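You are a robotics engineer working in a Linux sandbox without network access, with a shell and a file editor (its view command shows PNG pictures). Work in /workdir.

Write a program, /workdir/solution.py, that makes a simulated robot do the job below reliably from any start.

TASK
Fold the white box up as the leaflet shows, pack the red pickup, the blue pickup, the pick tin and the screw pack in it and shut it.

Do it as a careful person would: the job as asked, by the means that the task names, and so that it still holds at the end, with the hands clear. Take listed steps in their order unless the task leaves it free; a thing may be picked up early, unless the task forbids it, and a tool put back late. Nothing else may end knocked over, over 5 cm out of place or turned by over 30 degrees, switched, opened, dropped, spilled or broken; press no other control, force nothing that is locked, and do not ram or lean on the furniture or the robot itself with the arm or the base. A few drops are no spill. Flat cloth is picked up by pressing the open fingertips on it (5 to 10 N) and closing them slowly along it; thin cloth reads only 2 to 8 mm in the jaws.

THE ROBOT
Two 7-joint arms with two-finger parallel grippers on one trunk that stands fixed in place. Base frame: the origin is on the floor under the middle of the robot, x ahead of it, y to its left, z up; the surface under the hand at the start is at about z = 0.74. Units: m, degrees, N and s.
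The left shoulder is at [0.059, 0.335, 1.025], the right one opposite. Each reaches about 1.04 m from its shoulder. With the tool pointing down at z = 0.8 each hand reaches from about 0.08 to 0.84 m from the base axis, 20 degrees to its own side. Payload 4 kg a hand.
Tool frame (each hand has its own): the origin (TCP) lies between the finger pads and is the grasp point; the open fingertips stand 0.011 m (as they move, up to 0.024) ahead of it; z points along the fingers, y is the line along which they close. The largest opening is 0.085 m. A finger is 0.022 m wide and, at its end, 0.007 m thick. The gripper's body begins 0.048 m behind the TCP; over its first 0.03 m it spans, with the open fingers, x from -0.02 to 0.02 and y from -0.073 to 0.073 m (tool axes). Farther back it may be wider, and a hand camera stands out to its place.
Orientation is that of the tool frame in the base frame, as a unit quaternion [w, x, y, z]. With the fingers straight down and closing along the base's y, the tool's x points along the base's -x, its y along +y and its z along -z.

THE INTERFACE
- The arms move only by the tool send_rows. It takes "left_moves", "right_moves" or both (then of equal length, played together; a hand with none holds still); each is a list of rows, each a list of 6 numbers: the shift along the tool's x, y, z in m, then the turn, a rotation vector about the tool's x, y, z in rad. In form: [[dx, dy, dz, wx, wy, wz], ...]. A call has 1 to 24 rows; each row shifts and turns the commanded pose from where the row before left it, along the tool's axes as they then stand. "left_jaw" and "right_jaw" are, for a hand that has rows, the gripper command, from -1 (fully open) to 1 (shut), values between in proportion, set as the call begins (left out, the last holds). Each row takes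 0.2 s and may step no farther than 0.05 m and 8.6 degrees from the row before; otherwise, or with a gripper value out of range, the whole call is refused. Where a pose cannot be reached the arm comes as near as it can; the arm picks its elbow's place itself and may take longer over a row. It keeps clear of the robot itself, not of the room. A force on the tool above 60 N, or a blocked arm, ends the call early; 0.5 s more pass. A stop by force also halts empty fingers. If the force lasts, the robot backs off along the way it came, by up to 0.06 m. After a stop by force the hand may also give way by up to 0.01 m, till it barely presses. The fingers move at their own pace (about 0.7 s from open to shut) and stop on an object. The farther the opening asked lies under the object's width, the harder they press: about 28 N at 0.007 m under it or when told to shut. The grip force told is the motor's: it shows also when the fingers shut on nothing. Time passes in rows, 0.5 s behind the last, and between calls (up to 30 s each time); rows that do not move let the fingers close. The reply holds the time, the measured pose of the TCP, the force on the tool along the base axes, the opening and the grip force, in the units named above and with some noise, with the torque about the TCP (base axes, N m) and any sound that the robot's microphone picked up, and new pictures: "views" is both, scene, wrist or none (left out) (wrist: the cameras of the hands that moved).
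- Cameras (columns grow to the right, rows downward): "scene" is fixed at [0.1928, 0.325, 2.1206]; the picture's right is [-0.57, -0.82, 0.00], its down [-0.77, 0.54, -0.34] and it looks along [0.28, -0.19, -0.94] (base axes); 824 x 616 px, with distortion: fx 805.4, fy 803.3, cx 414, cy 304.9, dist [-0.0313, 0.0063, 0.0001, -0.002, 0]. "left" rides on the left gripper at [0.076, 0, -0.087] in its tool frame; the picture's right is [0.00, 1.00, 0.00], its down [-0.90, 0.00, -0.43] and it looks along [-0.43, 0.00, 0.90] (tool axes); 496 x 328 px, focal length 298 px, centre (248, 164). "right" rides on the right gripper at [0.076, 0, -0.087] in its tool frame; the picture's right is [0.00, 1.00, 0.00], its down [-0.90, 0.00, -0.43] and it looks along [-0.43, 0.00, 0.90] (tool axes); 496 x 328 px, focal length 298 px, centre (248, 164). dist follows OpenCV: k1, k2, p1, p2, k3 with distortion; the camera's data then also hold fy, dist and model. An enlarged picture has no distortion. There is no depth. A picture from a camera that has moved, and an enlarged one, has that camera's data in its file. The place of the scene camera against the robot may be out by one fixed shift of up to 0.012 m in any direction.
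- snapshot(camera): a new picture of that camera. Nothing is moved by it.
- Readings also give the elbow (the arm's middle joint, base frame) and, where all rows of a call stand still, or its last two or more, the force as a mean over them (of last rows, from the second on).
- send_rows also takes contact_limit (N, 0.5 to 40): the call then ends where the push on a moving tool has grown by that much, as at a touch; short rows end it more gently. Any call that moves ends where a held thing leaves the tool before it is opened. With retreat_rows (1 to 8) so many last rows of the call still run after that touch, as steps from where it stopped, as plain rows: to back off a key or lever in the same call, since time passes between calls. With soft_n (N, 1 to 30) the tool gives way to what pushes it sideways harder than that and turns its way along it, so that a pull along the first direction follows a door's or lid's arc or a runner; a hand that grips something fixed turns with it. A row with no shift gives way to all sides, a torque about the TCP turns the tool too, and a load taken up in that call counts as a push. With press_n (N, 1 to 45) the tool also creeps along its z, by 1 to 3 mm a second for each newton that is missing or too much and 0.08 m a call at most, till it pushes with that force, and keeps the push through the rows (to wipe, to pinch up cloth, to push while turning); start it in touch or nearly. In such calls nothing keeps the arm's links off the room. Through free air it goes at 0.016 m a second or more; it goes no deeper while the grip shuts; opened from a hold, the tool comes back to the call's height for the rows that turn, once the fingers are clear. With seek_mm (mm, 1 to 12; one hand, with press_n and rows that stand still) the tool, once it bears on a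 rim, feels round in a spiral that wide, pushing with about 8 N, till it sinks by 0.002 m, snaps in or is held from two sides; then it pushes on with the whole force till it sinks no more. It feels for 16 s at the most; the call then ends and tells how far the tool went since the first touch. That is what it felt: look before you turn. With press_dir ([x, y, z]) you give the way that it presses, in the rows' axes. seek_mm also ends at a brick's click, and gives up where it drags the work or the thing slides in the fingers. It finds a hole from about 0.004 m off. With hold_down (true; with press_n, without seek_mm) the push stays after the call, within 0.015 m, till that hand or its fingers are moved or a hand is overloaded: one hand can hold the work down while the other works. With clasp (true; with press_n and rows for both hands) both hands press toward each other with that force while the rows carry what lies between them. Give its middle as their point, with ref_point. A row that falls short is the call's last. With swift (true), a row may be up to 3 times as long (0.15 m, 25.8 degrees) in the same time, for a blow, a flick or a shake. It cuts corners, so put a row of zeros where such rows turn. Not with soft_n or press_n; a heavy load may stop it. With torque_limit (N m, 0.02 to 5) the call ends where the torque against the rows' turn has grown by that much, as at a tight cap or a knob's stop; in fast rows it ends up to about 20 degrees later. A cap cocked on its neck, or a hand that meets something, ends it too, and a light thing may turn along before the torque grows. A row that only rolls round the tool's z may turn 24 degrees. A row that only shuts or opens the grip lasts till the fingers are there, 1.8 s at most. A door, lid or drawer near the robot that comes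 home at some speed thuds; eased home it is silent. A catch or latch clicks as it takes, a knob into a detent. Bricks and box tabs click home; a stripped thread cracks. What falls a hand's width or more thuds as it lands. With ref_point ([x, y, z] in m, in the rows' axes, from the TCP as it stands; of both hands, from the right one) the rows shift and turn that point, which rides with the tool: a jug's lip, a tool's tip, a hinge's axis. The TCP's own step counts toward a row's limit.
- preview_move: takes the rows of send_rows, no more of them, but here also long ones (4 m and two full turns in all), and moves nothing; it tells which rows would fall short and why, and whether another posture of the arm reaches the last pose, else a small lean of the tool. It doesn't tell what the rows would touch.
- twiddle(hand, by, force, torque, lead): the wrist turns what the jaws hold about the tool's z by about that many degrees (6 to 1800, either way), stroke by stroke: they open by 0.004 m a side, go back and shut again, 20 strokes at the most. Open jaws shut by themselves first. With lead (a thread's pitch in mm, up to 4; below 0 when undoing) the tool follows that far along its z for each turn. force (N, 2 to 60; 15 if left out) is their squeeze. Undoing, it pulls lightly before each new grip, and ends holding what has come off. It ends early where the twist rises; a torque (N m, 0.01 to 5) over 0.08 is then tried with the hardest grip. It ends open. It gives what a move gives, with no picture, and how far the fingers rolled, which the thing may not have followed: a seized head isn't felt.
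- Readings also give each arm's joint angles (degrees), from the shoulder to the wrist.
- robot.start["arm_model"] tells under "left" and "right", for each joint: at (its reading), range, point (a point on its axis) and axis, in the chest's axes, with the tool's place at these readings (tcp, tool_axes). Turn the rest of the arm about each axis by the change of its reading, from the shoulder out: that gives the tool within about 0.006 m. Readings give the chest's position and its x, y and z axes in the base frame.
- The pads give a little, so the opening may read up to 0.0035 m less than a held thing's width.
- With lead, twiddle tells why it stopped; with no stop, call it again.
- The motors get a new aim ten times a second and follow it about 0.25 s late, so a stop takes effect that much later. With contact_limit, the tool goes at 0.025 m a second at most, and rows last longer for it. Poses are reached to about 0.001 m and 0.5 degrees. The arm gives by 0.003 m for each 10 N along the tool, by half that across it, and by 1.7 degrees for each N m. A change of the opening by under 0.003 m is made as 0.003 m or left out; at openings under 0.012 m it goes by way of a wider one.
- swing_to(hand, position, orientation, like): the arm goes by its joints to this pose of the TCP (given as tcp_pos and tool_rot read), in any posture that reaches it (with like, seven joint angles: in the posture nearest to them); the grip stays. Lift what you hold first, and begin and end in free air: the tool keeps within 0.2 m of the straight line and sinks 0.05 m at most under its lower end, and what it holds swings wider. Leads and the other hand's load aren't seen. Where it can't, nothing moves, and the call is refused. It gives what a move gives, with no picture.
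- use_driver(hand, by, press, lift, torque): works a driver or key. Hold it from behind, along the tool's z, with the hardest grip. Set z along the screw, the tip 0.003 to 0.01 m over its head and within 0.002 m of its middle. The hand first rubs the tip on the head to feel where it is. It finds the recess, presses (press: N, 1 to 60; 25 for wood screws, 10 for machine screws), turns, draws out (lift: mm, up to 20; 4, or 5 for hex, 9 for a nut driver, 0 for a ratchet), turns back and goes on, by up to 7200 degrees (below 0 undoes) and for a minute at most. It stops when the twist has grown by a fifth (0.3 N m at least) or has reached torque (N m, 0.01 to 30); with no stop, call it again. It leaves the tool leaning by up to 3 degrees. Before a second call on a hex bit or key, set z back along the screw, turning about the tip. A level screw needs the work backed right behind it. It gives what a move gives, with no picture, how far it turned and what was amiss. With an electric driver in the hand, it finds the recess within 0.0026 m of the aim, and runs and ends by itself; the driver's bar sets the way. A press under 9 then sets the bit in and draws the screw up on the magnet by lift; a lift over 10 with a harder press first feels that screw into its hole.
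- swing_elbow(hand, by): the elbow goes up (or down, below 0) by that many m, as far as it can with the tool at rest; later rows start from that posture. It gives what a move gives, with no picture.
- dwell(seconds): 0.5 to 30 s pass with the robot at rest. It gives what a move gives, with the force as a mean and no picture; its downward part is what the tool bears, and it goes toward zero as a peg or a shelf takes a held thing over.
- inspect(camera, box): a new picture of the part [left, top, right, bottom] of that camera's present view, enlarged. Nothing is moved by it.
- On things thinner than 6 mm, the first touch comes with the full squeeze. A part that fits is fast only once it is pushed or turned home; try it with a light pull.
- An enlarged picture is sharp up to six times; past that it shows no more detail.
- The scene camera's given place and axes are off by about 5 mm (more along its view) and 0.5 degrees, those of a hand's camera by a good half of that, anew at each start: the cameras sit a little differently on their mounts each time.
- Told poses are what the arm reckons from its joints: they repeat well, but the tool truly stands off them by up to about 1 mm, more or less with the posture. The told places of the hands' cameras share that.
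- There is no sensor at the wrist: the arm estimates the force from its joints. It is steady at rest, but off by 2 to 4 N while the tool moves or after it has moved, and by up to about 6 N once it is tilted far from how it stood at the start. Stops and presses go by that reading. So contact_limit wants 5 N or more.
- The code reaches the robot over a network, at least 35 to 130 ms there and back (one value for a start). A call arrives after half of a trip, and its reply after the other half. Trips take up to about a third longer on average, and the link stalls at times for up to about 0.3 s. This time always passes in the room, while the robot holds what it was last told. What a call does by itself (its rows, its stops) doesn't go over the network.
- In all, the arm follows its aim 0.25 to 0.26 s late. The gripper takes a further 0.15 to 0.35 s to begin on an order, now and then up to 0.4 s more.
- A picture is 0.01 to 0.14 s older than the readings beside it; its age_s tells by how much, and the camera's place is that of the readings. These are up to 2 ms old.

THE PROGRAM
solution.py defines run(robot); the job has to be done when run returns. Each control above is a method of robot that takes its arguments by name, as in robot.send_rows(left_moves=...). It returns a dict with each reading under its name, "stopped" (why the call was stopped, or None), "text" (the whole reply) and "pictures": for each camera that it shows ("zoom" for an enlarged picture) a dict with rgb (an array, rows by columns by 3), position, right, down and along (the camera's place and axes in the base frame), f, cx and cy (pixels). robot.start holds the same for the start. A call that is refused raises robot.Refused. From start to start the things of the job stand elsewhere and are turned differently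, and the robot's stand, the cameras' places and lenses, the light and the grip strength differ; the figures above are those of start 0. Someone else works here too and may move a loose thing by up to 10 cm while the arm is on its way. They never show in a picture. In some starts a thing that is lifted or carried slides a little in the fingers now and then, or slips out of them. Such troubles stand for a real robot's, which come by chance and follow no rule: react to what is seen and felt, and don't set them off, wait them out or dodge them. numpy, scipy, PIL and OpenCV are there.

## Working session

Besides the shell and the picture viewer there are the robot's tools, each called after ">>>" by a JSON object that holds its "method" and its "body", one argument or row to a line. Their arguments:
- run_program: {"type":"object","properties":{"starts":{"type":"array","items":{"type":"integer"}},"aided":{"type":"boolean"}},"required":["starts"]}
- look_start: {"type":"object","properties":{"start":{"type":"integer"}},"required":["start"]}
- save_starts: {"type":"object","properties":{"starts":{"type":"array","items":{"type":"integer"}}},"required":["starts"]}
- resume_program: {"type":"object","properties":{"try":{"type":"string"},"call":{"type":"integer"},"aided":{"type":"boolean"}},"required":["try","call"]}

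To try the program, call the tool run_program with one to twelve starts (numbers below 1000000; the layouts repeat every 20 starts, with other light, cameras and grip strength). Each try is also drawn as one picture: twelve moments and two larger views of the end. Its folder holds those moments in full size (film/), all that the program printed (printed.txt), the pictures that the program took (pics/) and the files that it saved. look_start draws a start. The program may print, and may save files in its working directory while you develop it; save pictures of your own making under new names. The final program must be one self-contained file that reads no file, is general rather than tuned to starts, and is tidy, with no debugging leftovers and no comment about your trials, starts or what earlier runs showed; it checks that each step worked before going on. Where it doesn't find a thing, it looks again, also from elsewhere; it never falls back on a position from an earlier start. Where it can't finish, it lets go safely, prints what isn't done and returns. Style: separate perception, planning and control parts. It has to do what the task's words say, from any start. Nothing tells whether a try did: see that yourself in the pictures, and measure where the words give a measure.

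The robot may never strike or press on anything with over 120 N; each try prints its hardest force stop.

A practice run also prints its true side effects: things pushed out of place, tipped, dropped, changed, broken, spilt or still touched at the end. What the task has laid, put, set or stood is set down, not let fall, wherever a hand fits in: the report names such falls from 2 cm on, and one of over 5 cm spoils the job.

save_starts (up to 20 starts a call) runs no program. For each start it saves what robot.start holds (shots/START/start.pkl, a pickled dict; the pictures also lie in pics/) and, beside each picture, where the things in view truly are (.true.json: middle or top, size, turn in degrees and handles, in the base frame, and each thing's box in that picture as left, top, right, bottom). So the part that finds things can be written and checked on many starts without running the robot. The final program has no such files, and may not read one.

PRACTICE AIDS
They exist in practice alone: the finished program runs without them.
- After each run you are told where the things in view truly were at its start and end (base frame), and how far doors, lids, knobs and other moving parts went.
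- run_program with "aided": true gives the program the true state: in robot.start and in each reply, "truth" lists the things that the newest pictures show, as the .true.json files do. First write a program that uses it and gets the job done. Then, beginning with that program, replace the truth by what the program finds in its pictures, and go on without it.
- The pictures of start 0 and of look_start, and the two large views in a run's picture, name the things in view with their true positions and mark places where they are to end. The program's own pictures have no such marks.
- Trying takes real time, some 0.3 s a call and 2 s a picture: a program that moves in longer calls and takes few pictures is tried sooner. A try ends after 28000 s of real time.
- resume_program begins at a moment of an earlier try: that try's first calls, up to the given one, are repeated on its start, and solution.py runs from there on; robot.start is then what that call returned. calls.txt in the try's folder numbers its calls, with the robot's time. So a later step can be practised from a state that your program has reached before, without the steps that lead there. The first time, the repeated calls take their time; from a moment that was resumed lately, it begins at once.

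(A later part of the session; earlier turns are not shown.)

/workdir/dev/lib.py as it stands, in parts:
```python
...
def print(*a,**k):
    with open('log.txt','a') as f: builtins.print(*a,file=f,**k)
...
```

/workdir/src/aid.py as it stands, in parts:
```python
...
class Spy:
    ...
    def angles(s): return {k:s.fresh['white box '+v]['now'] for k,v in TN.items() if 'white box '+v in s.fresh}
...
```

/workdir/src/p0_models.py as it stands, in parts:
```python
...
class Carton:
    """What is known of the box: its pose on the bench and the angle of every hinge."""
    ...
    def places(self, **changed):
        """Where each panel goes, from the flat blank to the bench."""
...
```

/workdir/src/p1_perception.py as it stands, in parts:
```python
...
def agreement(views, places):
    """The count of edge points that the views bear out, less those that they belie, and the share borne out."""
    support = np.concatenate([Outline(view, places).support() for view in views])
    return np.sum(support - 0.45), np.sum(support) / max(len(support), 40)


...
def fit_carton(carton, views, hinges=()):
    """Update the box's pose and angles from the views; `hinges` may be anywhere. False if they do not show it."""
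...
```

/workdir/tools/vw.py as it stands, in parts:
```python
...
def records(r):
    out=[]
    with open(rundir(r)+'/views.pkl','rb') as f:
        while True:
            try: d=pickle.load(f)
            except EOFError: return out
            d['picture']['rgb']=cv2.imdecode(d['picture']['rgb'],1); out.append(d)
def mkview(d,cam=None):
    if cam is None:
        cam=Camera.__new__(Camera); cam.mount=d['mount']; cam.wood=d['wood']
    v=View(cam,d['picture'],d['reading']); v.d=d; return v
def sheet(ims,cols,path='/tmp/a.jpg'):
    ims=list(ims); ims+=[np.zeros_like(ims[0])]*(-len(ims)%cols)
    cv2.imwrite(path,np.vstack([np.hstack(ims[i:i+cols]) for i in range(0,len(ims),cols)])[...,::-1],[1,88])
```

>>> {"method": "run_program", "body": {
  "starts": [2,0,6,13],
  "aided": true
}}

```text
start 2: the program ran to its end; ended at 744 s after 353 calls; force stops 0; side effects: none; picture: runs/063_start2/film.png
truly, at the start (base frame, m): white box middle [0.504, 0.146, 0.741], turned -2.0 degrees; red pickup middle [0.416, -0.113, 0.75], turned 70.0 degrees; white box inside top [0.504, 0.147, 0.743], turned -2.0 degrees; blue pickup middle [0.518, -0.115, 0.75], turned 83.0 degrees; pick tin middle [0.604, -0.086, 0.749], turned -160.0 degrees; screw pack middle [0.676, -0.196, 0.749], turned 71.0 degrees; cream dome knob middle [0.51, -0.275, 0.749], turned 90.0 degrees; white box back wall middle [0.508, 0.246, 0.741], turned to -0.0 degrees (shut 90.0, open 0.0); control pot middle [0.489, -0.341, 0.756], turned -82.0 degrees; cream dome knob middle [0.58, -0.275, 0.749], turned 90.0 degrees; white box left back ear middle [0.397, 0.25, 0.741], turned to 0.0 degrees (shut 90.0, open 0.0); control pot middle [0.559, -0.338, 0.756], turned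 -102.0 degrees; white box lid middle [0.512, 0.342, 0.741], turned to 0.0 degrees (shut 90.0, open 0.0); white box left lid wing middle [0.412, 0.349, 0.741], turned to 0.0 degrees (shut 90.0, open 0.0); white box left side middle [0.393, 0.15, 0.741], turned to 0.0 degrees (shut 90.0, open 0.0); white box right back ear middle [0.618, 0.241, 0.741], turned to 0.0 degrees (shut 90.0, open 0.0)
truly, at the end (base frame, m): white box middle [0.481, 0.125, 0.741], turned 1.0 degrees; red pickup middle [0.456, 0.157, 0.753], turned -179.0 degrees; white box inside top [0.481, 0.127, 0.743], turned 1.0 degrees; blue pickup middle [0.456, 0.1, 0.753], turned -179.0 degrees; pick tin middle [0.53, 0.156, 0.752], turned -99.0 degrees; white box wall top middle [0.482, 0.052, 0.79], turned to 79.6 degrees (shut 90.0, open 0.0); white box front wall middle [0.482, 0.049, 0.766], turned to 89.5 degrees (shut 90.0, open 0.0); white box inner wall middle [0.482, 0.056, 0.767], turned to 99.4 degrees (shut 90.0, open 0.0); white box lid flap middle [0.482, 0.06, 0.77], turned to 86.9 degrees (shut 90.0, open 0.0); white box lid middle [0.481, 0.133, 0.789], turned to 92.7 degrees (shut 90.0, open 0.0); white box left lid wing middle [0.398, 0.128, 0.771], turned to 87.8 degrees (shut 90.0, open 0.0); white box right lid wing middle [0.564, 0.131, 0.771], turned to 87.7 degrees (shut 90.0, open 0.0); white box left side middle [0.394, 0.124, 0.766], turned to 89.9 degrees (shut 90.0, open 0.0); white box right side middle [0.568, 0.127, 0.766], turned to 89.2 degrees (shut 90.0, open 0.0); white box back wall middle [0.48, 0.203, 0.766], turned to 87.4 degrees (shut 90.0, open 0.0); cream dome knob middle [0.51, -0.275, 0.749], turned 90.0 degrees
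truly, parts that move: white box back wall turns from 90 (shut) to 0 (open) degrees: -0 at the start, -1.5 to 90.2 on the way, 87.4 at the end; white box left back ear turns from 90 (shut) to 0 (open) degrees: 0 at the start, -3.7 to 145.6 on the way, 89.4 at the end; white box lid turns from 90 (shut) to 0 (open) degrees: 0 at the start, -0.6 to 92.7 on the way, 92.7 at the end; white box left lid wing turns from 90 (shut) to 0 (open) degrees: 0 at the start, -0.1 to 103.1 on the way, 87.8 at the end; white box left side turns from 90 (shut) to 0 (open) degrees: 0 at the start, 0 to 136.3 on the way, 89.9 at the end; white box right back ear turns from 90 (shut) to 0 (open) degrees: 0 at the start, -5 to 145 on the way, 89.6 at the end; white box inner wall turns from 90 (shut) to 0 (open) degrees: 0 at the start, 0 to 113.3 on the way, 99.4 at the end; white box wall top turns from 90 (shut) to 0 (open) degrees: -0 at the start, -0 to 86.9 on the way, 79.6 at the end
DONE

start 0: the program ran to its end; ended at 799 s after 392 calls; force stops 0; side effects: none; picture: runs/063_start0/film.png
truly, at the start (base frame, m): white box middle [0.558, 0.232, 0.741], turned -12.0 degrees; red pickup middle [0.457, -0.096, 0.75], turned -103.0 degrees; white box inside top [0.558, 0.233, 0.743], turned -12.0 degrees; blue pickup middle [0.612, -0.009, 0.75], turned -60.0 degrees; pick tin middle [0.552, -0.117, 0.749], turned 26.0 degrees; screw pack middle [0.803, -0.082, 0.749], turned -120.0 degrees; white box left side middle [0.449, 0.255, 0.741], turned to 0.0 degrees (shut 90.0, open 0.0); white box left front ear middle [0.428, 0.154, 0.741], turned to -0.0 degrees (shut 90.0, open 0.0); white box front wall middle [0.537, 0.133, 0.741], turned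 to -0.0 degrees (shut 90.0, open 0.0); white box left back ear middle [0.47, 0.353, 0.741], turned to 0.0 degrees (shut 90.0, open 0.0); white box wall top middle [0.531, 0.106, 0.741], turned to -0.0 degrees (shut 90.0, open 0.0); white box back wall middle [0.579, 0.33, 0.741], turned to -0.0 degrees (shut 90.0, open 0.0); white box inner wall middle [0.525, 0.08, 0.741], turned to 0.0 degrees (shut 90.0, open 0.0); white box right side middle [0.666, 0.209, 0.741], turned to 0.0 degrees (shut 90.0, open 0.0); cream dome knob middle [0.51, -0.225, 0.749], turned 90.0 degrees; white box right front ear middle [0.645, 0.109, 0.741], turned to -0.0 degrees (shut 90.0, open 0.0)
truly, at the end (base frame, m): white box middle [0.485, 0.12, 0.741], turned 0.0 degrees; red pickup middle [0.458, 0.153, 0.753], turned 0.0 degrees; white box inside top [0.485, 0.122, 0.743], turned 0.0 degrees; blue pickup middle [0.457, 0.095, 0.753], turned 0.0 degrees; pick tin middle [0.534, 0.15, 0.752], turned 85.0 degrees; white box wall top middle [0.485, 0.047, 0.79], turned to 78.8 degrees (shut 90.0, open 0.0); white box front wall middle [0.485, 0.043, 0.766], turned to 89.5 degrees (shut 90.0, open 0.0); white box lid flap middle [0.485, 0.055, 0.771], turned to 87.3 degrees (shut 90.0, open 0.0); white box inner wall middle [0.485, 0.05, 0.767], turned to 100.2 degrees (shut 90.0, open 0.0); white box lid middle [0.485, 0.127, 0.79], turned to 92.3 degrees (shut 90.0, open 0.0); white box right lid wing middle [0.568, 0.124, 0.772], turned to 87.6 degrees (shut 90.0, open 0.0); white box left lid wing middle [0.402, 0.124, 0.772], turned to 87.8 degrees (shut 90.0, open 0.0); white box right side middle [0.572, 0.12, 0.766], turned to 89.1 degrees (shut 90.0, open 0.0); white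 box left side middle [0.398, 0.12, 0.766], turned to 89.9 degrees (shut 90.0, open 0.0); cream dome knob middle [0.58, -0.225, 0.749], turned 90.0 degrees; white box back wall middle [0.485, 0.198, 0.766], turned to 87.3 degrees (shut 90.0, open 0.0)
truly, parts that move: white box left side turns from 90 (shut) to 0 (open) degrees: 0 at the start, 0 to 136.3 on the way, 89.9 at the end; white box left front ear turns from 90 (shut) to 0 (open) degrees: -0 at the start, -3.8 to 135.7 on the way, 89.6 at the end; white box front wall turns from 90 (shut) to 0 (open) degrees: -0 at the start, -0 to 91.3 on the way, 89.5 at the end; white box left back ear turns from 90 (shut) to 0 (open) degrees: 0 at the start, -3.8 to 146.2 on the way, 89.4 at the end; white box wall top turns from 90 (shut) to 0 (open) degrees: -0 at the start, -0 to 89.3 on the way, 78.8 at the end; white box back wall turns from 90 (shut) to 0 (open) degrees: -0 at the start, -1.4 to 90.1 on the way, 87.3 at the end; white box inner wall turns from 90 (shut) to 0 (open) degrees: 0 at the start, 0 to 111.3 on the way, 100.2 at the end; white box right side turns from 90 (shut) to 0 (open) degrees: 0 at the start, 0 to 137.1 on the way, 89.1 at the end
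DONE

start 6: the program ran to its end; ended at 788 s after 375 calls; force stops 0; side effects: none; picture: runs/063_start6/film.png
truly, at the start (base frame, m): white box middle [0.358, 0.239, 0.741], turned -28.0 degrees; red pickup middle [0.265, -0.052, 0.75], turned -155.0 degrees; white box inside top [0.359, 0.241, 0.743], turned -28.0 degrees; blue pickup middle [0.529, 0.086, 0.75], turned 66.0 degrees; pick tin middle [0.461, -0.154, 0.749], turned 137.0 degrees; screw pack middle [0.371, -0.046, 0.749], turned -180.0 degrees; white box right lid wing middle [0.539, 0.369, 0.741], turned to 0.0 degrees (shut 90.0, open 0.0); white box lid middle [0.449, 0.413, 0.741], turned to 0.0 degrees (shut 90.0, open 0.0); white box right back ear middle [0.502, 0.277, 0.741], turned to 0.0 degrees (shut 90.0, open 0.0); white box back wall middle [0.405, 0.328, 0.741], turned to -0.0 degrees (shut 90.0, open 0.0); white box lid flap middle [0.491, 0.494, 0.741], turned to 0.0 degrees (shut 90.0, open 0.0); box leaflet middle [0.69, 0.197, 0.873], turned -90.0 degrees; cream dome knob middle [0.5, -0.225, 0.749], turned 90.0 degrees; white box left lid wing middle [0.361, 0.462, 0.741], turned to 0.0 degrees (shut 90.0, open 0.0); white box right side middle [0.456, 0.188, 0.741], turned to 0.0 degrees (shut 90.0, open 0.0); cream dome knob middle [0.43, -0.225, 0.749], turned 90.0 degrees
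truly, at the end (base frame, m): white box middle [0.399, 0.205, 0.741], turned 0.0 degrees; red pickup middle [0.373, 0.236, 0.753], turned -1.0 degrees; white box inside top [0.399, 0.207, 0.743], turned 0.0 degrees; blue pickup middle [0.372, 0.179, 0.753], turned 179.0 degrees; screw pack middle [0.444, 0.177, 0.752], turned 89.0 degrees; white box wall top middle [0.399, 0.132, 0.79], turned to 79.8 degrees (shut 90.0, open 0.0); white box front wall middle [0.398, 0.129, 0.766], turned to 89.5 degrees (shut 90.0, open 0.0); white box inner wall middle [0.399, 0.136, 0.767], turned to 99.3 degrees (shut 90.0, open 0.0); white box lid flap middle [0.399, 0.14, 0.77], turned to 87.0 degrees (shut 90.0, open 0.0); white box lid middle [0.399, 0.212, 0.789], turned to 92.6 degrees (shut 90.0, open 0.0); white box right lid wing middle [0.482, 0.209, 0.771], turned to 87.6 degrees (shut 90.0, open 0.0); white box left lid wing middle [0.316, 0.21, 0.771], turned to 87.8 degrees (shut 90.0, open 0.0); white box right side middle [0.486, 0.205, 0.766], turned to 89.2 degrees (shut 90.0, open 0.0); white box left side middle [0.312, 0.206, 0.766], turned to 89.7 degrees (shut 90.0, open 0.0); white box back wall middle [0.4, 0.283, 0.766], turned to 87.4 degrees (shut 90.0, open 0.0); white box right back ear middle [0.459, 0.278, 0.766], turned to 89.6 degrees (shut 90.0, open 0.0)
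truly, parts that move: white box right lid wing turns from 90 (shut) to 0 (open) degrees: 0 at the start, 0 to 103.1 on the way, 87.6 at the end; white box lid turns from 90 (shut) to 0 (open) degrees: 0 at the start, -0.8 to 92.6 on the way, 92.6 at the end; white box right back ear turns from 90 (shut) to 0 (open) degrees: 0 at the start, -7.3 to 145.5 on the way, 89.6 at the end; white box back wall turns from 90 (shut) to 0 (open) degrees: -0 at the start, -1.5 to 90 on the way, 87.4 at the end; white box lid flap turns from 90 (shut) to 0 (open) degrees: 0 at the start, -0.9 to 106.5 on the way, 87 at the end; white box left lid wing turns from 90 (shut) to 0 (open) degrees: 0 at the start, 0 to 103.4 on the way, 87.8 at the end; white box right side turns from 90 (shut) to 0 (open) degrees: 0 at the start, 0 to 138 on the way, 89.2 at the end; white box right front ear turns from 90 (shut) to 0 (open) degrees: -0 at the start, -7.3 to 134.8 on the way, 89.6 at the end
DONE

start 13: the program ran to its end; ended at 801 s after 383 calls; force stops 0; side effects: none; picture: runs/063_start13/film.png
truly, at the start (base frame, m): white box middle [0.521, 0.29, 0.742], turned 28.0 degrees; red pickup middle [0.391, -0.134, 0.75], turned 72.0 degrees; white box inside top [0.52, 0.291, 0.743], turned 28.0 degrees; blue pickup middle [0.369, 0.05, 0.75], turned 69.0 degrees; pick tin middle [0.541, 0.041, 0.749], turned -62.0 degrees; screw pack middle [0.498, -0.083, 0.749], turned -134.0 degrees; white box right side middle [0.618, 0.342, 0.742], turned to 0.0 degrees (shut 90.0, open 0.0); white box front wall middle [0.568, 0.201, 0.742], turned to -0.0 degrees (shut 90.0, open 0.0); white box right front ear middle [0.667, 0.251, 0.742], turned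 to 0.0 degrees (shut 90.0, open 0.0); white box back wall middle [0.473, 0.379, 0.741], turned to 0.0 degrees (shut 90.0, open 0.0); white box right back ear middle [0.571, 0.43, 0.741], turned to 0.0 degrees (shut 90.0, open 0.0); box leaflet middle [0.786, 0.241, 0.873], turned -90.0 degrees; white box wall top middle [0.581, 0.177, 0.742], turned to 0.0 degrees (shut 90.0, open 0.0); white box inner wall middle [0.594, 0.153, 0.742], turned to 0.0 degrees (shut 90.0, open 0.0); white box left side middle [0.423, 0.238, 0.742], turned to -0.0 degrees (shut 90.0, open 0.0); white box left front ear middle [0.471, 0.147, 0.742], turned to -0.0 degrees (shut 90.0, open 0.0)
truly, at the end (base frame, m): white box middle [0.517, 0.124, 0.741], turned 1.0 degrees; red pickup middle [0.493, 0.158, 0.753], turned -179.0 degrees; white box inside top [0.517, 0.126, 0.743], turned 1.0 degrees; blue pickup middle [0.492, 0.099, 0.753], turned -179.0 degrees; pick tin middle [0.569, 0.152, 0.752], turned 0.0 degrees; screw pack middle [0.559, 0.096, 0.752], turned -91.0 degrees; white box wall top middle [0.518, 0.05, 0.79], turned to 79.4 degrees (shut 90.0, open 0.0); white box front wall middle [0.518, 0.047, 0.766], turned to 89.5 degrees (shut 90.0, open 0.0); white box inner wall middle [0.518, 0.054, 0.767], turned to 99.6 degrees (shut 90.0, open 0.0); white box lid flap middle [0.517, 0.059, 0.769], turned to 86.8 degrees (shut 90.0, open 0.0); cream dome knob middle [0.53, -0.175, 0.749], turned 90.0 degrees; white box lid middle [0.517, 0.131, 0.789], turned to 92.9 degrees (shut 90.0, open 0.0); cream dome knob middle [0.46, -0.175, 0.749], turned 90.0 degrees; white box left lid wing middle [0.434, 0.127, 0.771], turned to 87.8 degrees (shut 90.0, open 0.0); white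 box right lid wing middle [0.599, 0.129, 0.771], turned to 87.7 degrees (shut 90.0, open 0.0); white box left side middle [0.43, 0.123, 0.766], turned to 89.7 degrees (shut 90.0, open 0.0)
truly, parts that move: white box right side turns from 90 (shut) to 0 (open) degrees: 0 at the start, 0 to 136.9 on the way, 89.2 at the end; white box front wall turns from 90 (shut) to 0 (open) degrees: -0 at the start, -0 to 90.6 on the way, 89.5 at the end; white box right front ear turns from 90 (shut) to 0 (open) degrees: 0 at the start, -4.9 to 134.2 on the way, 89.6 at the end; white box back wall turns from 90 (shut) to 0 (open) degrees: 0 at the start, -1.5 to 90.3 on the way, 87.4 at the end; white box right back ear turns from 90 (shut) to 0 (open) degrees: 0 at the start, -4.9 to 147.1 on the way, 89.4 at the end; white box wall top turns from 90 (shut) to 0 (open) degrees: 0 at the start, 0 to 81.1 on the way, 79.4 at the end; white box inner wall turns from 90 (shut) to 0 (open) degrees: 0 at the start, 0 to 121.4 on the way, 99.6 at the end; white box left side turns from 90 (shut) to 0 (open) degrees: -0 at the start, -0 to 136.9 on the way, 89.7 at the end
DONE
```

```bash
cd /workdir; ./sm 063 'FAIL|END|Error|STEP|PLAN' 200
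```

```text
== 063_start0
STEP 0 find the box and the things call 0 t=0 real=0
STEP 1 lay the blank out with room around it call 34 t=55 real=26
 PLAN choose_folding_site [558.0 211.5 0.0] ['blue pickup'] from [558.0 231.5 -12.0] front 352 wall 700
 PLAN choose_parking [636.0 -68.0 -60.3]
STEP 2 fold the sides up call 82 t=148 real=82
STEP 3 fold the front ears in call 132 t=276 real=182
STEP 4 raise the front wall and lock the inner wall call 149 t=328 real=228
STEP 5 fold the back ears in call 191 t=421 real=316
 PLAN choose_packing_site [486.4 123.3 0.0]
STEP 6 raise the back wall and fold the wings and the tuck flap call 217 t=480 real=382
STEP 7 pack the things call 272 t=590 real=515
 PLAN choose_parking [708.0 -152.0 -120.3]
STEP 8 shut the lid call 351 t=717 real=587
END call 392 t=799 real=657 fs=89 nfe=90 ffe=90 fr=90 top=79 in=100 lid=92 fl=87 nw=88 fw=88
== 063_start2
STEP 0 find the box and the things call 0 t=0 real=0
STEP 1 lay the blank out with room around it call 34 t=56 real=27
 PLAN choose_folding_site [502.0 155.6 0.0] [] from [502.8 145.6 -2.4] front 352 wall 648
STEP 2 fold the sides up call 54 t=98 real=50
STEP 3 fold the front ears in call 104 t=233 real=153
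STEP 4 raise the front wall and lock the inner wall call 121 t=286 real=199
STEP 5 fold the back ears in call 164 t=380 real=287
 PLAN choose_packing_site [477.5 124.4 0.0]
STEP 6 raise the back wall and fold the wings and the tuck flap call 190 t=436 real=353
STEP 7 pack the things call 245 t=547 real=486
STEP 8 shut the lid call 312 t=658 real=551
END call 353 t=744 real=621 ns=90 nfe=90 ffe=90 fr=90 top=80 in=99 lid=93 fl=87 nw=88 fw=88
== 063_start6
STEP 0 find the box and the things call 0 t=0 real=0
STEP 1 lay the blank out with room around it call 34 t=56 real=27
 PLAN choose_folding_site [394.0 268.3 0.0] [] from [358.8 238.3 -27.8] front 204 wall 696
STEP 2 fold the sides up call 67 t=129 real=74
STEP 3 fold the front ears in call 117 t=259 real=174
STEP 4 raise the front wall and lock the inner wall call 134 t=310 real=219
STEP 5 fold the back ears in call 174 t=400 real=304
 PLAN choose_packing_site [394.1 208.8 0.0]
STEP 6 raise the back wall and fold the wings and the tuck flap call 200 t=458 real=367
STEP 7 pack the things call 255 t=574 real=510
 PLAN choose_parking [492.0 16.0 -114.2]
STEP 8 shut the lid call 334 t=706 real=586
END call 375 t=788 real=655 fs=89 nfe=90 ffe=90 fr=90 top=80 in=99 lid=93 fl=87 nw=88 fw=88
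== 063_start13
STEP 0 find the box and the things call 0 t=0 real=0
STEP 1 lay the blank out with room around it call 34 t=55 real=26
 PLAN choose_folding_site [510.0 239.2 0.0] ['pick tin'] from [521.9 289.2 28.0] front 304 wall 748
 PLAN choose_parking [576.0 -20.0 -60.0]
STEP 2 fold the sides up call 83 t=152 real=84
STEP 3 fold the front ears in call 133 t=284 real=192
STEP 4 raise the front wall and lock the inner wall call 150 t=338 real=236
STEP 5 fold the back ears in call 194 t=434 real=328
 PLAN choose_packing_site [510.6 124.7 0.0]
STEP 6 raise the back wall and fold the wings and the tuck flap call 220 t=494 real=393
STEP 7 pack the things call 275 t=607 real=535
STEP 8 shut the lid call 342 t=716 real=599
END call 383 t=801 real=671 nfe=90 ffe=90 fr=90 top=79 in=100 lid=93 fl=87
```

```bash
cd /workdir; mkdir -p keep; cp -r src keep/src_063; for k in 0 2 6 13; do echo == $k; grep -oE '^[0-9]+ [a-z_]+:[0-9]+.*ARMS[0-9]+' runs/063_start$k/log.txt | sed -E 's/^[0-9]+ ([a-z_]+):[0-9]+.*ARMS([0-9]+)/\1 \2/' | sort -k1,1 -k2n | awk '!s[$1]++' | tr '\n' ' '; echo; grep -E 'GAP|STOP' runs/063_start$k/log.txt | grep -v 'changed by' | sed -E 's/ s[0-9]+ J[-0-9,]+//g' | cut -c1-170; done; ./sm 063 'press_tabs' 130 | grep -E '==|click|top='
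```

```text
== 0
fold_lid_part 142 fold_side 221 press_tabs_home 181 
== 2
fold_lid_part 142 press_tabs_home 189 
== 6
fold_lid_part 146 lead_wings_in 228 
157 pinch_front:1572 r [-40.1 -67.7 21.5] e[0 0 0] F[-1 1 0] w30 g3 STOP  row 4 (right hand): the held thing left the tool; the commanded pose  nfe=90 ffe=90 top=95 in=55
== 13
fold_lid_part 140 fold_side 228 press_tabs_home 182 
== 063_start0
178 press_tabs_home:1578 r [-41.6 -74.0 23.1] e[-2 -0 19] F[-6 -6 30] w10 g21 top=74 in=107
179 press_tabs_home:1583 l [-3.3 49.4 38.3] e[1 0 -2] F[-0 1 -1] w0 top=79 in=102
180 press_tabs_home:1584 l [65.9 -71.5 62.7] e[-0 -0 1] F[-1 2 -0] w0 | ARMS181 heard: click, click
== 063_start2
152 press_tabs_home:1584 l [66.0 -71.5 61.6] e[0 0 -0] F[0 -2 2] w0 | ARMS189 top=71
153 press_tabs_home:1587 l [66.5 -72.5 52.3] e[1 -1 10] F[-5 3 20] w0 | ARMS190 heard: click, click top=81 in=100
== 063_start6
163 press_tabs_home:1578 r [-39.3 -74.9 21.1] e[1 -1 17] F[-5 -9 30] w10 g21 heard: click, click top=80 in=101
== 063_start13
181 press_tabs_home:1584 l [67.7 -72.2 61.6] e[2 0 -0] F[0 -1 0] w0 | ARMS182 top=61
182 press_tabs_home:1587 l [68.1 -71.7 53.5] e[2 1 12] F[-4 2 20] w0 | ARMS183 ns=88 fs=88 top=68 in=112
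183 press_tabs_home:1587 l [68.3 -71.5 52.2] e[2 1 14] F[-8 3 26] w0 | ARMS184 heard: click, click top=81 in=100
```

View /workdir/runs/063_start13/film.png

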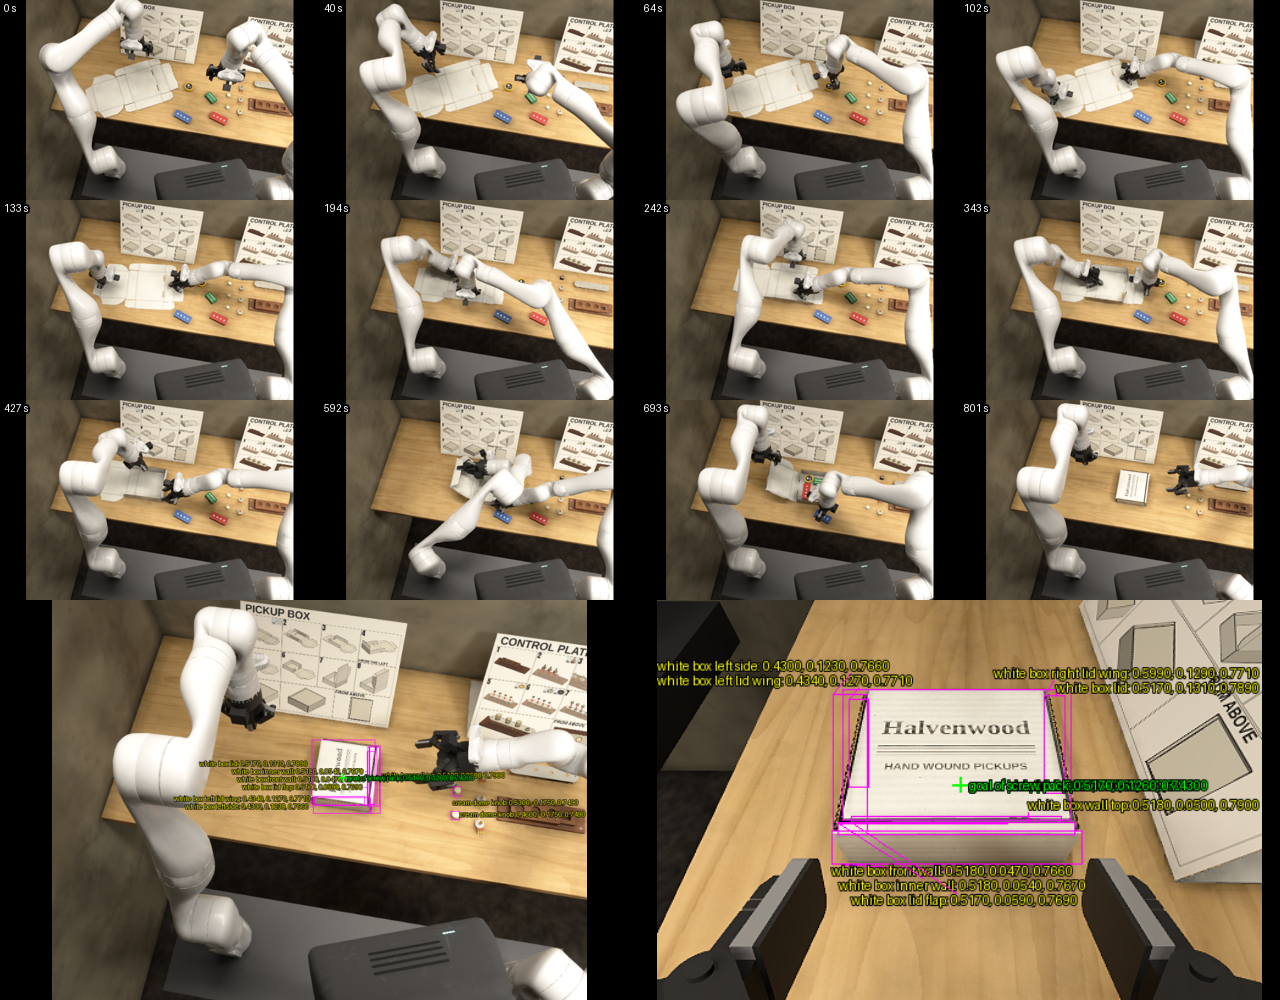

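```bash
cd /workdir; ./ps 063.13 . 175 | awk '/STEP 5/,/STEP 7/' | cut -c1-175
```

```text
STEP 5 fold the back ears in call 194 t=434 real=328
195 fold_back_ears:1595 r [-86 -4 23] e[0 1 0] F[1 2 0] w30 
196 fold_back_ears:1596 r [-85 -4 23] e[1 1 1] F[2 2 0] w3 g23 
 PLAN choose_packing_site [510 124 0]
197 fold_back_ears:1600 r [-98 -123 23] e[0 1 0] F[1 3 -0] w3 g23 
199 fold_back_ears:1602 l [-20 39 236] e[0 -0 -1] F[1 0 0] w85 
 FIT 201_fold_back_ears moved [2 -0 -0] err [1 -1 -0] true ns=90 fs=89 nfe=90 ffe=90 fr=90 top=80 in=100
204 fold_ear:1521 l [111 111 28] e[-0 0 0] F[0 -1 0] w0 
205 fold_ear:1522 l [53 45 29] e[-1 -0 1] F[0 -1 -1] w0 fbe=147
207 fold_ear:1525 l [56 104 68] e[-0 -0 0] F[1 0 1] w0 fbe=86
208 fold_ear:1521 l [56 104 75] e[-1 -0 0] F[-0 -1 -0] w0 
211 fold_ear:1521 l [-111 110 28] e[-0 -0 0] F[0 0 0] w0 
212 fold_ear:1522 l [-54 45 29] e[-0 0 1] F[2 1 0] w0 nbe=146
214 fold_ear:1525 l [-56 103 68] e[0 -0 0] F[1 -1 -0] w0 nbe=85
215 action:1513 l [-57 103 110] e[-0 -1 0] F[-1 1 0] w0 
218 action:1513 l [-21 69 197] e[-0 -0 1] F[0 -0 0] w85 
 FIT 220_action moved [0 -0 -0] fbe=82 nbe=82 ns=90 fs=89 err [1 -1 -0] true ns=90 fs=89 nfe=90 ffe=90 nbe=85 fbe=86 fr=90 top=80 in=100
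STEP 6 raise the back wall and fold the wings and the tuck flap call 220 t=494 real=393
221 pinch_lid:1639 r [-88 -9 35] e[0 1 0] F[2 1 -2] w3 g23 
224 pinch_lid:1641 l [-107 245 86] e[-0 -1 0] F[-0 -1 1] w50 
225 pinch_lid:1642 l [-107 229 39] e[-0 -0 0] F[0 -0 0] w50 
226 pinch_lid:1644 l [-104 106 154] e[-0 0 0] F[-0 -0 -1] w50 | r [-87 -5 23] e[1 0 1] F[1 2 -1] w3 g23 nbe=88 bk=63 lid=11
227 pinch_lid:1646 l [-103 106 154] e[0 0 1] F[0 2 2] w3 g24 bk=75 lid=6
228 fold_lid_part:1616 l [-103 76 157] e[-0 0 1] F[-0 2 5] w3 g23 bk=87
230 fold_lid_part:1624 l [-76 67 159] e[-1 1 1] F[-1 -1 2] w3 g23 lid=2 nw=104
232 fold_lid_part:1626 l [-93 134 148] e[0 1 1] F[-1 -0 1] w3 g23 bk=62 nw=56
233 fold_lid_part:1627 l [-93 134 148] e[0 1 1] F[-0 -1 0] w30 bk=53
234 fold_lid_part:1628 l [-99 153 203] e[-0 0 -0] F[1 -1 1] w30 nbe=85 bk=38
235 fold_lid_part:1630 l [-99 153 230] e[-0 0 1] F[0 -0 -0] w30 
238 fold_lid_part:1630 l [-20 119 297] e[0 -1 -0] F[1 -2 1] w85 
 FIT 240_fold_lid_part moved [0 -0 -0] bk=38 nw=56 err [1 -0 -0] true ns=90 fs=89 nfe=90 ffe=90 nbe=85 fbe=86 fr=90 top=80 in=100 bk=38
243 pinch_lid:1641 l [109 226 124] e[0 -0 -1] F[-1 -1 3] w50 
244 pinch_lid:1642 l [105 210 77] e[-0 -0 -0] F[0 1 2] w50 
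245 pinch_lid:1644 l [104 106 154] e[1 0 1] F[1 1 2] w50 | r [-88 -5 23] e[1 0 1] F[1 2 -2] w3 g23 nbe=88 bk=69
246 pinch_lid:1646 l [103 107 154] e[0 1 0] F[2 2 3] w3 g23 bk=76 lid=4
247 fold_lid_part:1624 l [76 67 158] e[1 1 1] F[-0 0 -0] w3 g23 fw=103
249 fold_lid_part:1626 l [93 134 148] e[0 1 1] F[1 -2 -0] w3 g23 bk=60 fw=56
250 fold_lid_part:1627 l [93 134 148] e[0 1 1] F[0 -0 1] w30 bk=52 lid=2
251 fold_lid_part:1628 l [99 154 204] e[-0 1 1] F[1 -2 1] w30 bk=38
252 fold_lid_part:1630 l [99 154 231] e[-0 1 1] F[2 -1 1] w30 
255 fold_lid_part:1630 l [-20 120 297] e[0 1 0] F[2 -1 2] w85 
 FIT 257_fold_lid_part moved [-0 0 0] bk=38 fw=54 err [1 -0 0] true ns=90 fs=89 nfe=90 ffe=90 nbe=86 fbe=86 fr=90 top=80 in=100 bk=38
260 pinch_lid:1641 l [19 274 148] e[-0 1 0] F[1 0 1] w50 
261 pinch_lid:1642 l [19 257 101] e[-0 -0 -0] F[2 -1 1] w50 nbe=85 bk=35
262 pinch_lid:1644 l [19 116 203] e[-0 0 -0] F[2 -0 0] w50 | r [-88 -5 23] e[1 0 0] F[2 3 -2] w3 g22 nbe=88 bk=70
263 pinch_lid:1646 l [19 116 203] e[-0 0 -0] F[2 0 1] w3 g23 bk=75 lid=5
264 fold_lid_part:1624 l [19 185 153] e[-0 -0 0] F[3 -4 4] w3 g23 | ARMS140 fl=107
266 fold_lid_part:1626 l [19 194 162] e[-0 -0 1] F[1 -1 4] w3 g23 fl=60
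267 fold_lid_part:1627 l [19 194 162] e[-0 0 0] F[1 -0 3] w30 lid=1
268 fold_lid_part:1628 l [19 173 218] e[-0 -0 0] F[1 -1 2] w30 nbe=86 bk=39
269 fold_lid_part:1630 l [19 173 229] e[-1 -0 -1] F[2 -2 1] w30 
271 fold_lid_part:1630 l [-21 119 296] e[-1 -0 -0] F[2 -3 0] w85 
 FIT 273_fold_lid_part moved [-0 -0 -0] bk=40 fl=59 err [0 -0 0] true ns=90 fs=89 nfe=90 ffe=90 nbe=86 fbe=86 fr=90 top=79 in=100 bk=39
274 fold_lid:1609 r [-87 -4 23] e[1 0 1] F[2 2 -2] w25 
275 fold_lid:1610 r [-88 -50 76] e[-0 0 0] F[1 2 -1] w25 
STEP 7 pack the things call 275 t=607 real=535
```

```bash
cd /workdir; ./ps 063.13 . 175 | awk '/STEP 8/,/END/' | cut -c1-190; cat tools/vw.py | head -40
```

```text
STEP 8 shut the lid call 342 t=716 real=599
345 lead_wings_in:1758 l [84 273 130] e[0 0 -0] F[1 -0 -0] w75 
346 lead_wings_in:1758 r [1 -94 17] e[1 1 1] F[1 3 -1] w0 
347 lead_wings_in:1759 l [85 273 60] e[1 0 -0] F[1 -1 2] w75 | r [1 -88 17] e[1 -1 1] F[0 -0 -0] w0 
348 lead_wings_in:1760 l [84 32 157] e[0 1 0] F[0 1 2] w76 lid=25
349 lead_wings_in:1761 l [78 24 141] e[0 -0 0] F[1 1 3] w76 | r [-18 -120 55] e[1 -0 1] F[1 2 -3] w0 fbe=90
350 lead_wings_in:1762 r [-123 9 130] e[1 0 1] F[0 1 -0] w0 nbe=90
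351 lead_wings_in:1763 l [45 25 142] e[1 1 1] F[4 -0 1] w76 | r [-90 9 130] e[-0 0 1] F[-5 -1 -1] w0 nw=101 fw=94
352 lead_wings_in:1765 l [42 -26 79] e[3 -1 2] F[7 -1 4] w76 g4 | r [-90 -27 67] e[-1 0 1] F[-2 2 -1] w0 lid=66
353 lead_wings_in:1766 l [56 -25 76] e[-0 0 -0] F[1 0 4] w75 | r [-104 -26 68] e[2 1 2] F[1 2 -0] w0 nw=88 fw=87
354 lead_wings_in:1767 l [64 0 122] e[1 0 0] F[1 -2 0] w75 | r [-120 -27 148] e[0 0 2] F[1 1 -0] w0 
355 lead_wings_in:1769 r [0 -50 218] e[1 0 2] F[2 1 0] w85 bk=90
356 lead_wings_in:1769 l [63 1 169] e[-1 1 -1] F[0 -1 2] w75 
359 lead_wings_in:1769 l [0 140 117] e[0 -0 0] F[1 -0 1] w75 
 FIT 361_lead_wings_in moved [0 -0 -1] lid=65 nw=90 fw=90 fl=62 err [-0 1 -0] true ns=90 fs=89 nbe=90 fbe=90 top=79 bk=90 lid=65 fl=60 nw=88 fw=87
362 tuck_flap:1773 l [-3 140 150] e[0 0 1] F[1 -1 2] w75 
364 tuck_flap:1773 l [-0 100 21] e[-0 -0 -0] F[0 -1 1] w0 
365 tuck_flap:1773 r [0 -66 127] e[0 0 2] F[0 2 -0] w32 
366 tuck_flap:1774 l [-0 88 22] e[-0 -0 0] F[-0 -0 -0] w0 | r [0 -58 108] e[0 1 2] F[0 1 -0] w32 
367 tuck_flap:1775 r [0 -40 94] e[1 -1 2] F[2 -4 2] w33 fl=102
368 tuck_flap:1776 r [0 -46 67] e[1 -0 2] F[-1 -1 2] w33 bk=87 lid=80
369 tuck_flap:1777 r [0 -75 100] e[0 0 2] F[1 2 -1] w32 fl=93
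370 tuck_flap:1778 r [1 -31 107] e[1 1 1] F[1 1 -0] w0 
371 tuck_flap:1779 r [1 -39 55] e[1 0 2] F[1 0 2] w0 lid=93 fl=87
373 tuck_flap:1781 r [0 -41 135] e[1 0 2] F[1 1 -2] w0 | l [0 120 117] e[0 0 0] F[0 -1 0] w0 
374 tuck_flap:1783 r [1 -50 198] e[1 1 2] F[1 1 -2] w85 
375 tuck_flap:1783 l [0 120 150] e[0 -0 0] F[0 -0 0] w0 
378 tuck_flap:1783 l [-19 219 260] e[0 -1 0] F[1 -0 1] w0 
 FIT 380_tuck_flap moved [-0 1 -0] lid=91 nw=90 fw=90 fl=63 err [-0 3 -0] true fs=89 nfe=90 ffe=90 fr=90 top=79 in=100 lid=93 fl=87 nw=88 fw=88
381 tuck_flap:1784 r [0 -151 156] e[0 1 1] F[-1 2 -0] w85 
END call 383 t=801 real=671 nfe=90 ffe=90 fr=90 top=79 in=100 lid=93 fl=87
"""helpers for offline work on saved views"""
import glob,pickle,sys,cv2,numpy as np
exec(''.join(open(f).read() for f in sorted(glob.glob('/workdir/src/p*.py'))))
np.set_printoptions(suppress=True,linewidth=200,precision=1)
def rundir(r):
    r,_,k=r.partition('.'); return sorted(glob.glob(f'/workdir/runs/{r}_start{k or "*"}'))[0]
def records(r):
    out=[]
    with open(rundir(r)+'/views.pkl','rb') as f:
        while True:
            try: d=pickle.load(f)
            except EOFError: return out
            d['picture']['rgb']=cv2.imdecode(d['picture']['rgb'],1); out.append(d)
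def mkview(d,cam=None):
    if cam is None:
        cam=Camera.__new__(Camera); cam.mount=d['mount']; cam.wood=d['wood']
    v=View(cam,d['picture'],d['reading']); v.d=d; return v
def sheet(ims,cols,path='/tmp/a.jpg'):
    ims=list(ims); ims+=[np.zeros_like(ims[0])]*(-len(ims)%cols)
    cv2.imwrite(path,np.vstack([np.hstack(ims[i:i+cols]) for i in range(0,len(ims),cols)])[...,::-1],[1,88])
```

```bash
cd /workdir; cat > /tmp/t.py <<'E'
import sys; sys.path.insert(0,'/workdir/tools')
from vw import *
for k in (0,2,6,13):
    R=records(f'063.{k}')
    for d in R[-3:]:
        v=mkview(d); c=Carton(d['guess'][0]); c.angles=dict(d['guess'][1]); c.angles.update(flap=88 if d is not R[-3] else 60)
        ok=fit_carton(c,[v],('lid',)); tr=d['angles']
        sc=lambda **a: agreement([v],c.places(**a))[0]
        print(k,d['tag'],ok,'lid %.1f back %.1f'%(c.angles['lid'],c.angles['back']),tr.get('lid'),tr.get('back'),'share %.2f'%agreement([v],c.places())[1],'lid',np.array([sc(lid=a) for a in (60,70,80,85,90,93,96)]).round(),'flap',np.array([sc(flap=a) for a in (0,20,40,60,88)]).round(),'nw',np.array([sc(near_wing=a) for a in (0,30,60,88)]).round())
sheet([d['picture']['rgb'] for d in R[-3:]]+[R[-4]['picture']['rgb']],2)
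E
python3 /tmp/t.py
```

```text
0 370_lead_wings_in True lid 64.7 back 89.9 65.3 90.1 share 0.93 lid [ 41.  44.  -5.  -9. -20. -21. -13.] flap [26. 26. 28. 56. 14.] nw [35. 36. 40. 56.]
0 389_tuck_flap True lid 85.7 back 92.6 92.3 None share 0.95 lid [21. 23. 58. 81. 71. 69. 68.] flap [ 58.  60.  62. 103.  88.] nw [68. 67. 72. 88.]
0 392_tuck_flap True lid 89.3 back 89.2 92.3 None share 0.88 lid [12. 46. 44. 60. 82. 62. 59.] flap [74. 54. 57. 78. 81.] nw [60. 67. 68. 81.]
2 331_lead_wings_in True lid 63.4 back 91.7 65.7 90.2 share 0.97 lid [ 57.  44.  -0. -11.  -6. -15.  -7.] flap [32. 32. 35. 62. 20.] nw [40. 42. 46. 62.]
2 350_tuck_flap True lid 86.1 back 92.9 92.7 None share 0.96 lid [19. 24. 62. 83. 77. 72. 70.] flap [ 60.  64.  66. 105.  90.] nw [69. 73. 74. 90.]
2 353_tuck_flap True lid 89.4 back 89.8 92.7 None share 0.88 lid [10. 42. 43. 60. 81. 64. 61.] flap [71. 56. 57. 76. 81.] nw [60. 63. 68. 81.]
6 353_lead_wings_in True lid 65.4 back 90.5 65.9 90.0 share 0.94 lid [ 40.  49.   1.  -2. -13. -15.  -6.] flap [27. 27. 29. 57. 20.] nw [35. 37. 41. 57.]
6 372_tuck_flap True lid 90.7 back 89.4 92.6 None share 0.87 lid [23. 32. 35. 54. 75. 68. 56.] flap [48. 49. 51. 88. 75.] nw [54. 55. 61. 75.]
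6 375_tuck_flap True lid 89.1 back 91.1 92.6 None share 0.82 lid [11. 41. 49. 61. 78. 63. 59.] flap [59. 58. 59. 70. 78.] nw [57. 57. 67. 78.]
13 361_lead_wings_in True lid 64.8 back 90.7 64.9 90.3 share 0.94 lid [ 41.  46.  -6.  -9. -20. -20. -12.] flap [27. 27. 27. 57. 15.] nw [35. 36. 40. 57.]
13 380_tuck_flap True lid 91.0 back 89.3 92.9 None share 0.87 lid [20. 32. 31. 51. 75. 70. 56.] flap [48. 48. 51. 88. 75.] nw [53. 53. 58. 75.]
13 383_tuck_flap True lid 88.9 back 91.0 92.9 None share 0.80 lid [ 5. 34. 36. 53. 73. 57. 53.] flap [56. 55. 56. 67. 73.] nw [53. 52. 58. 73.]
```

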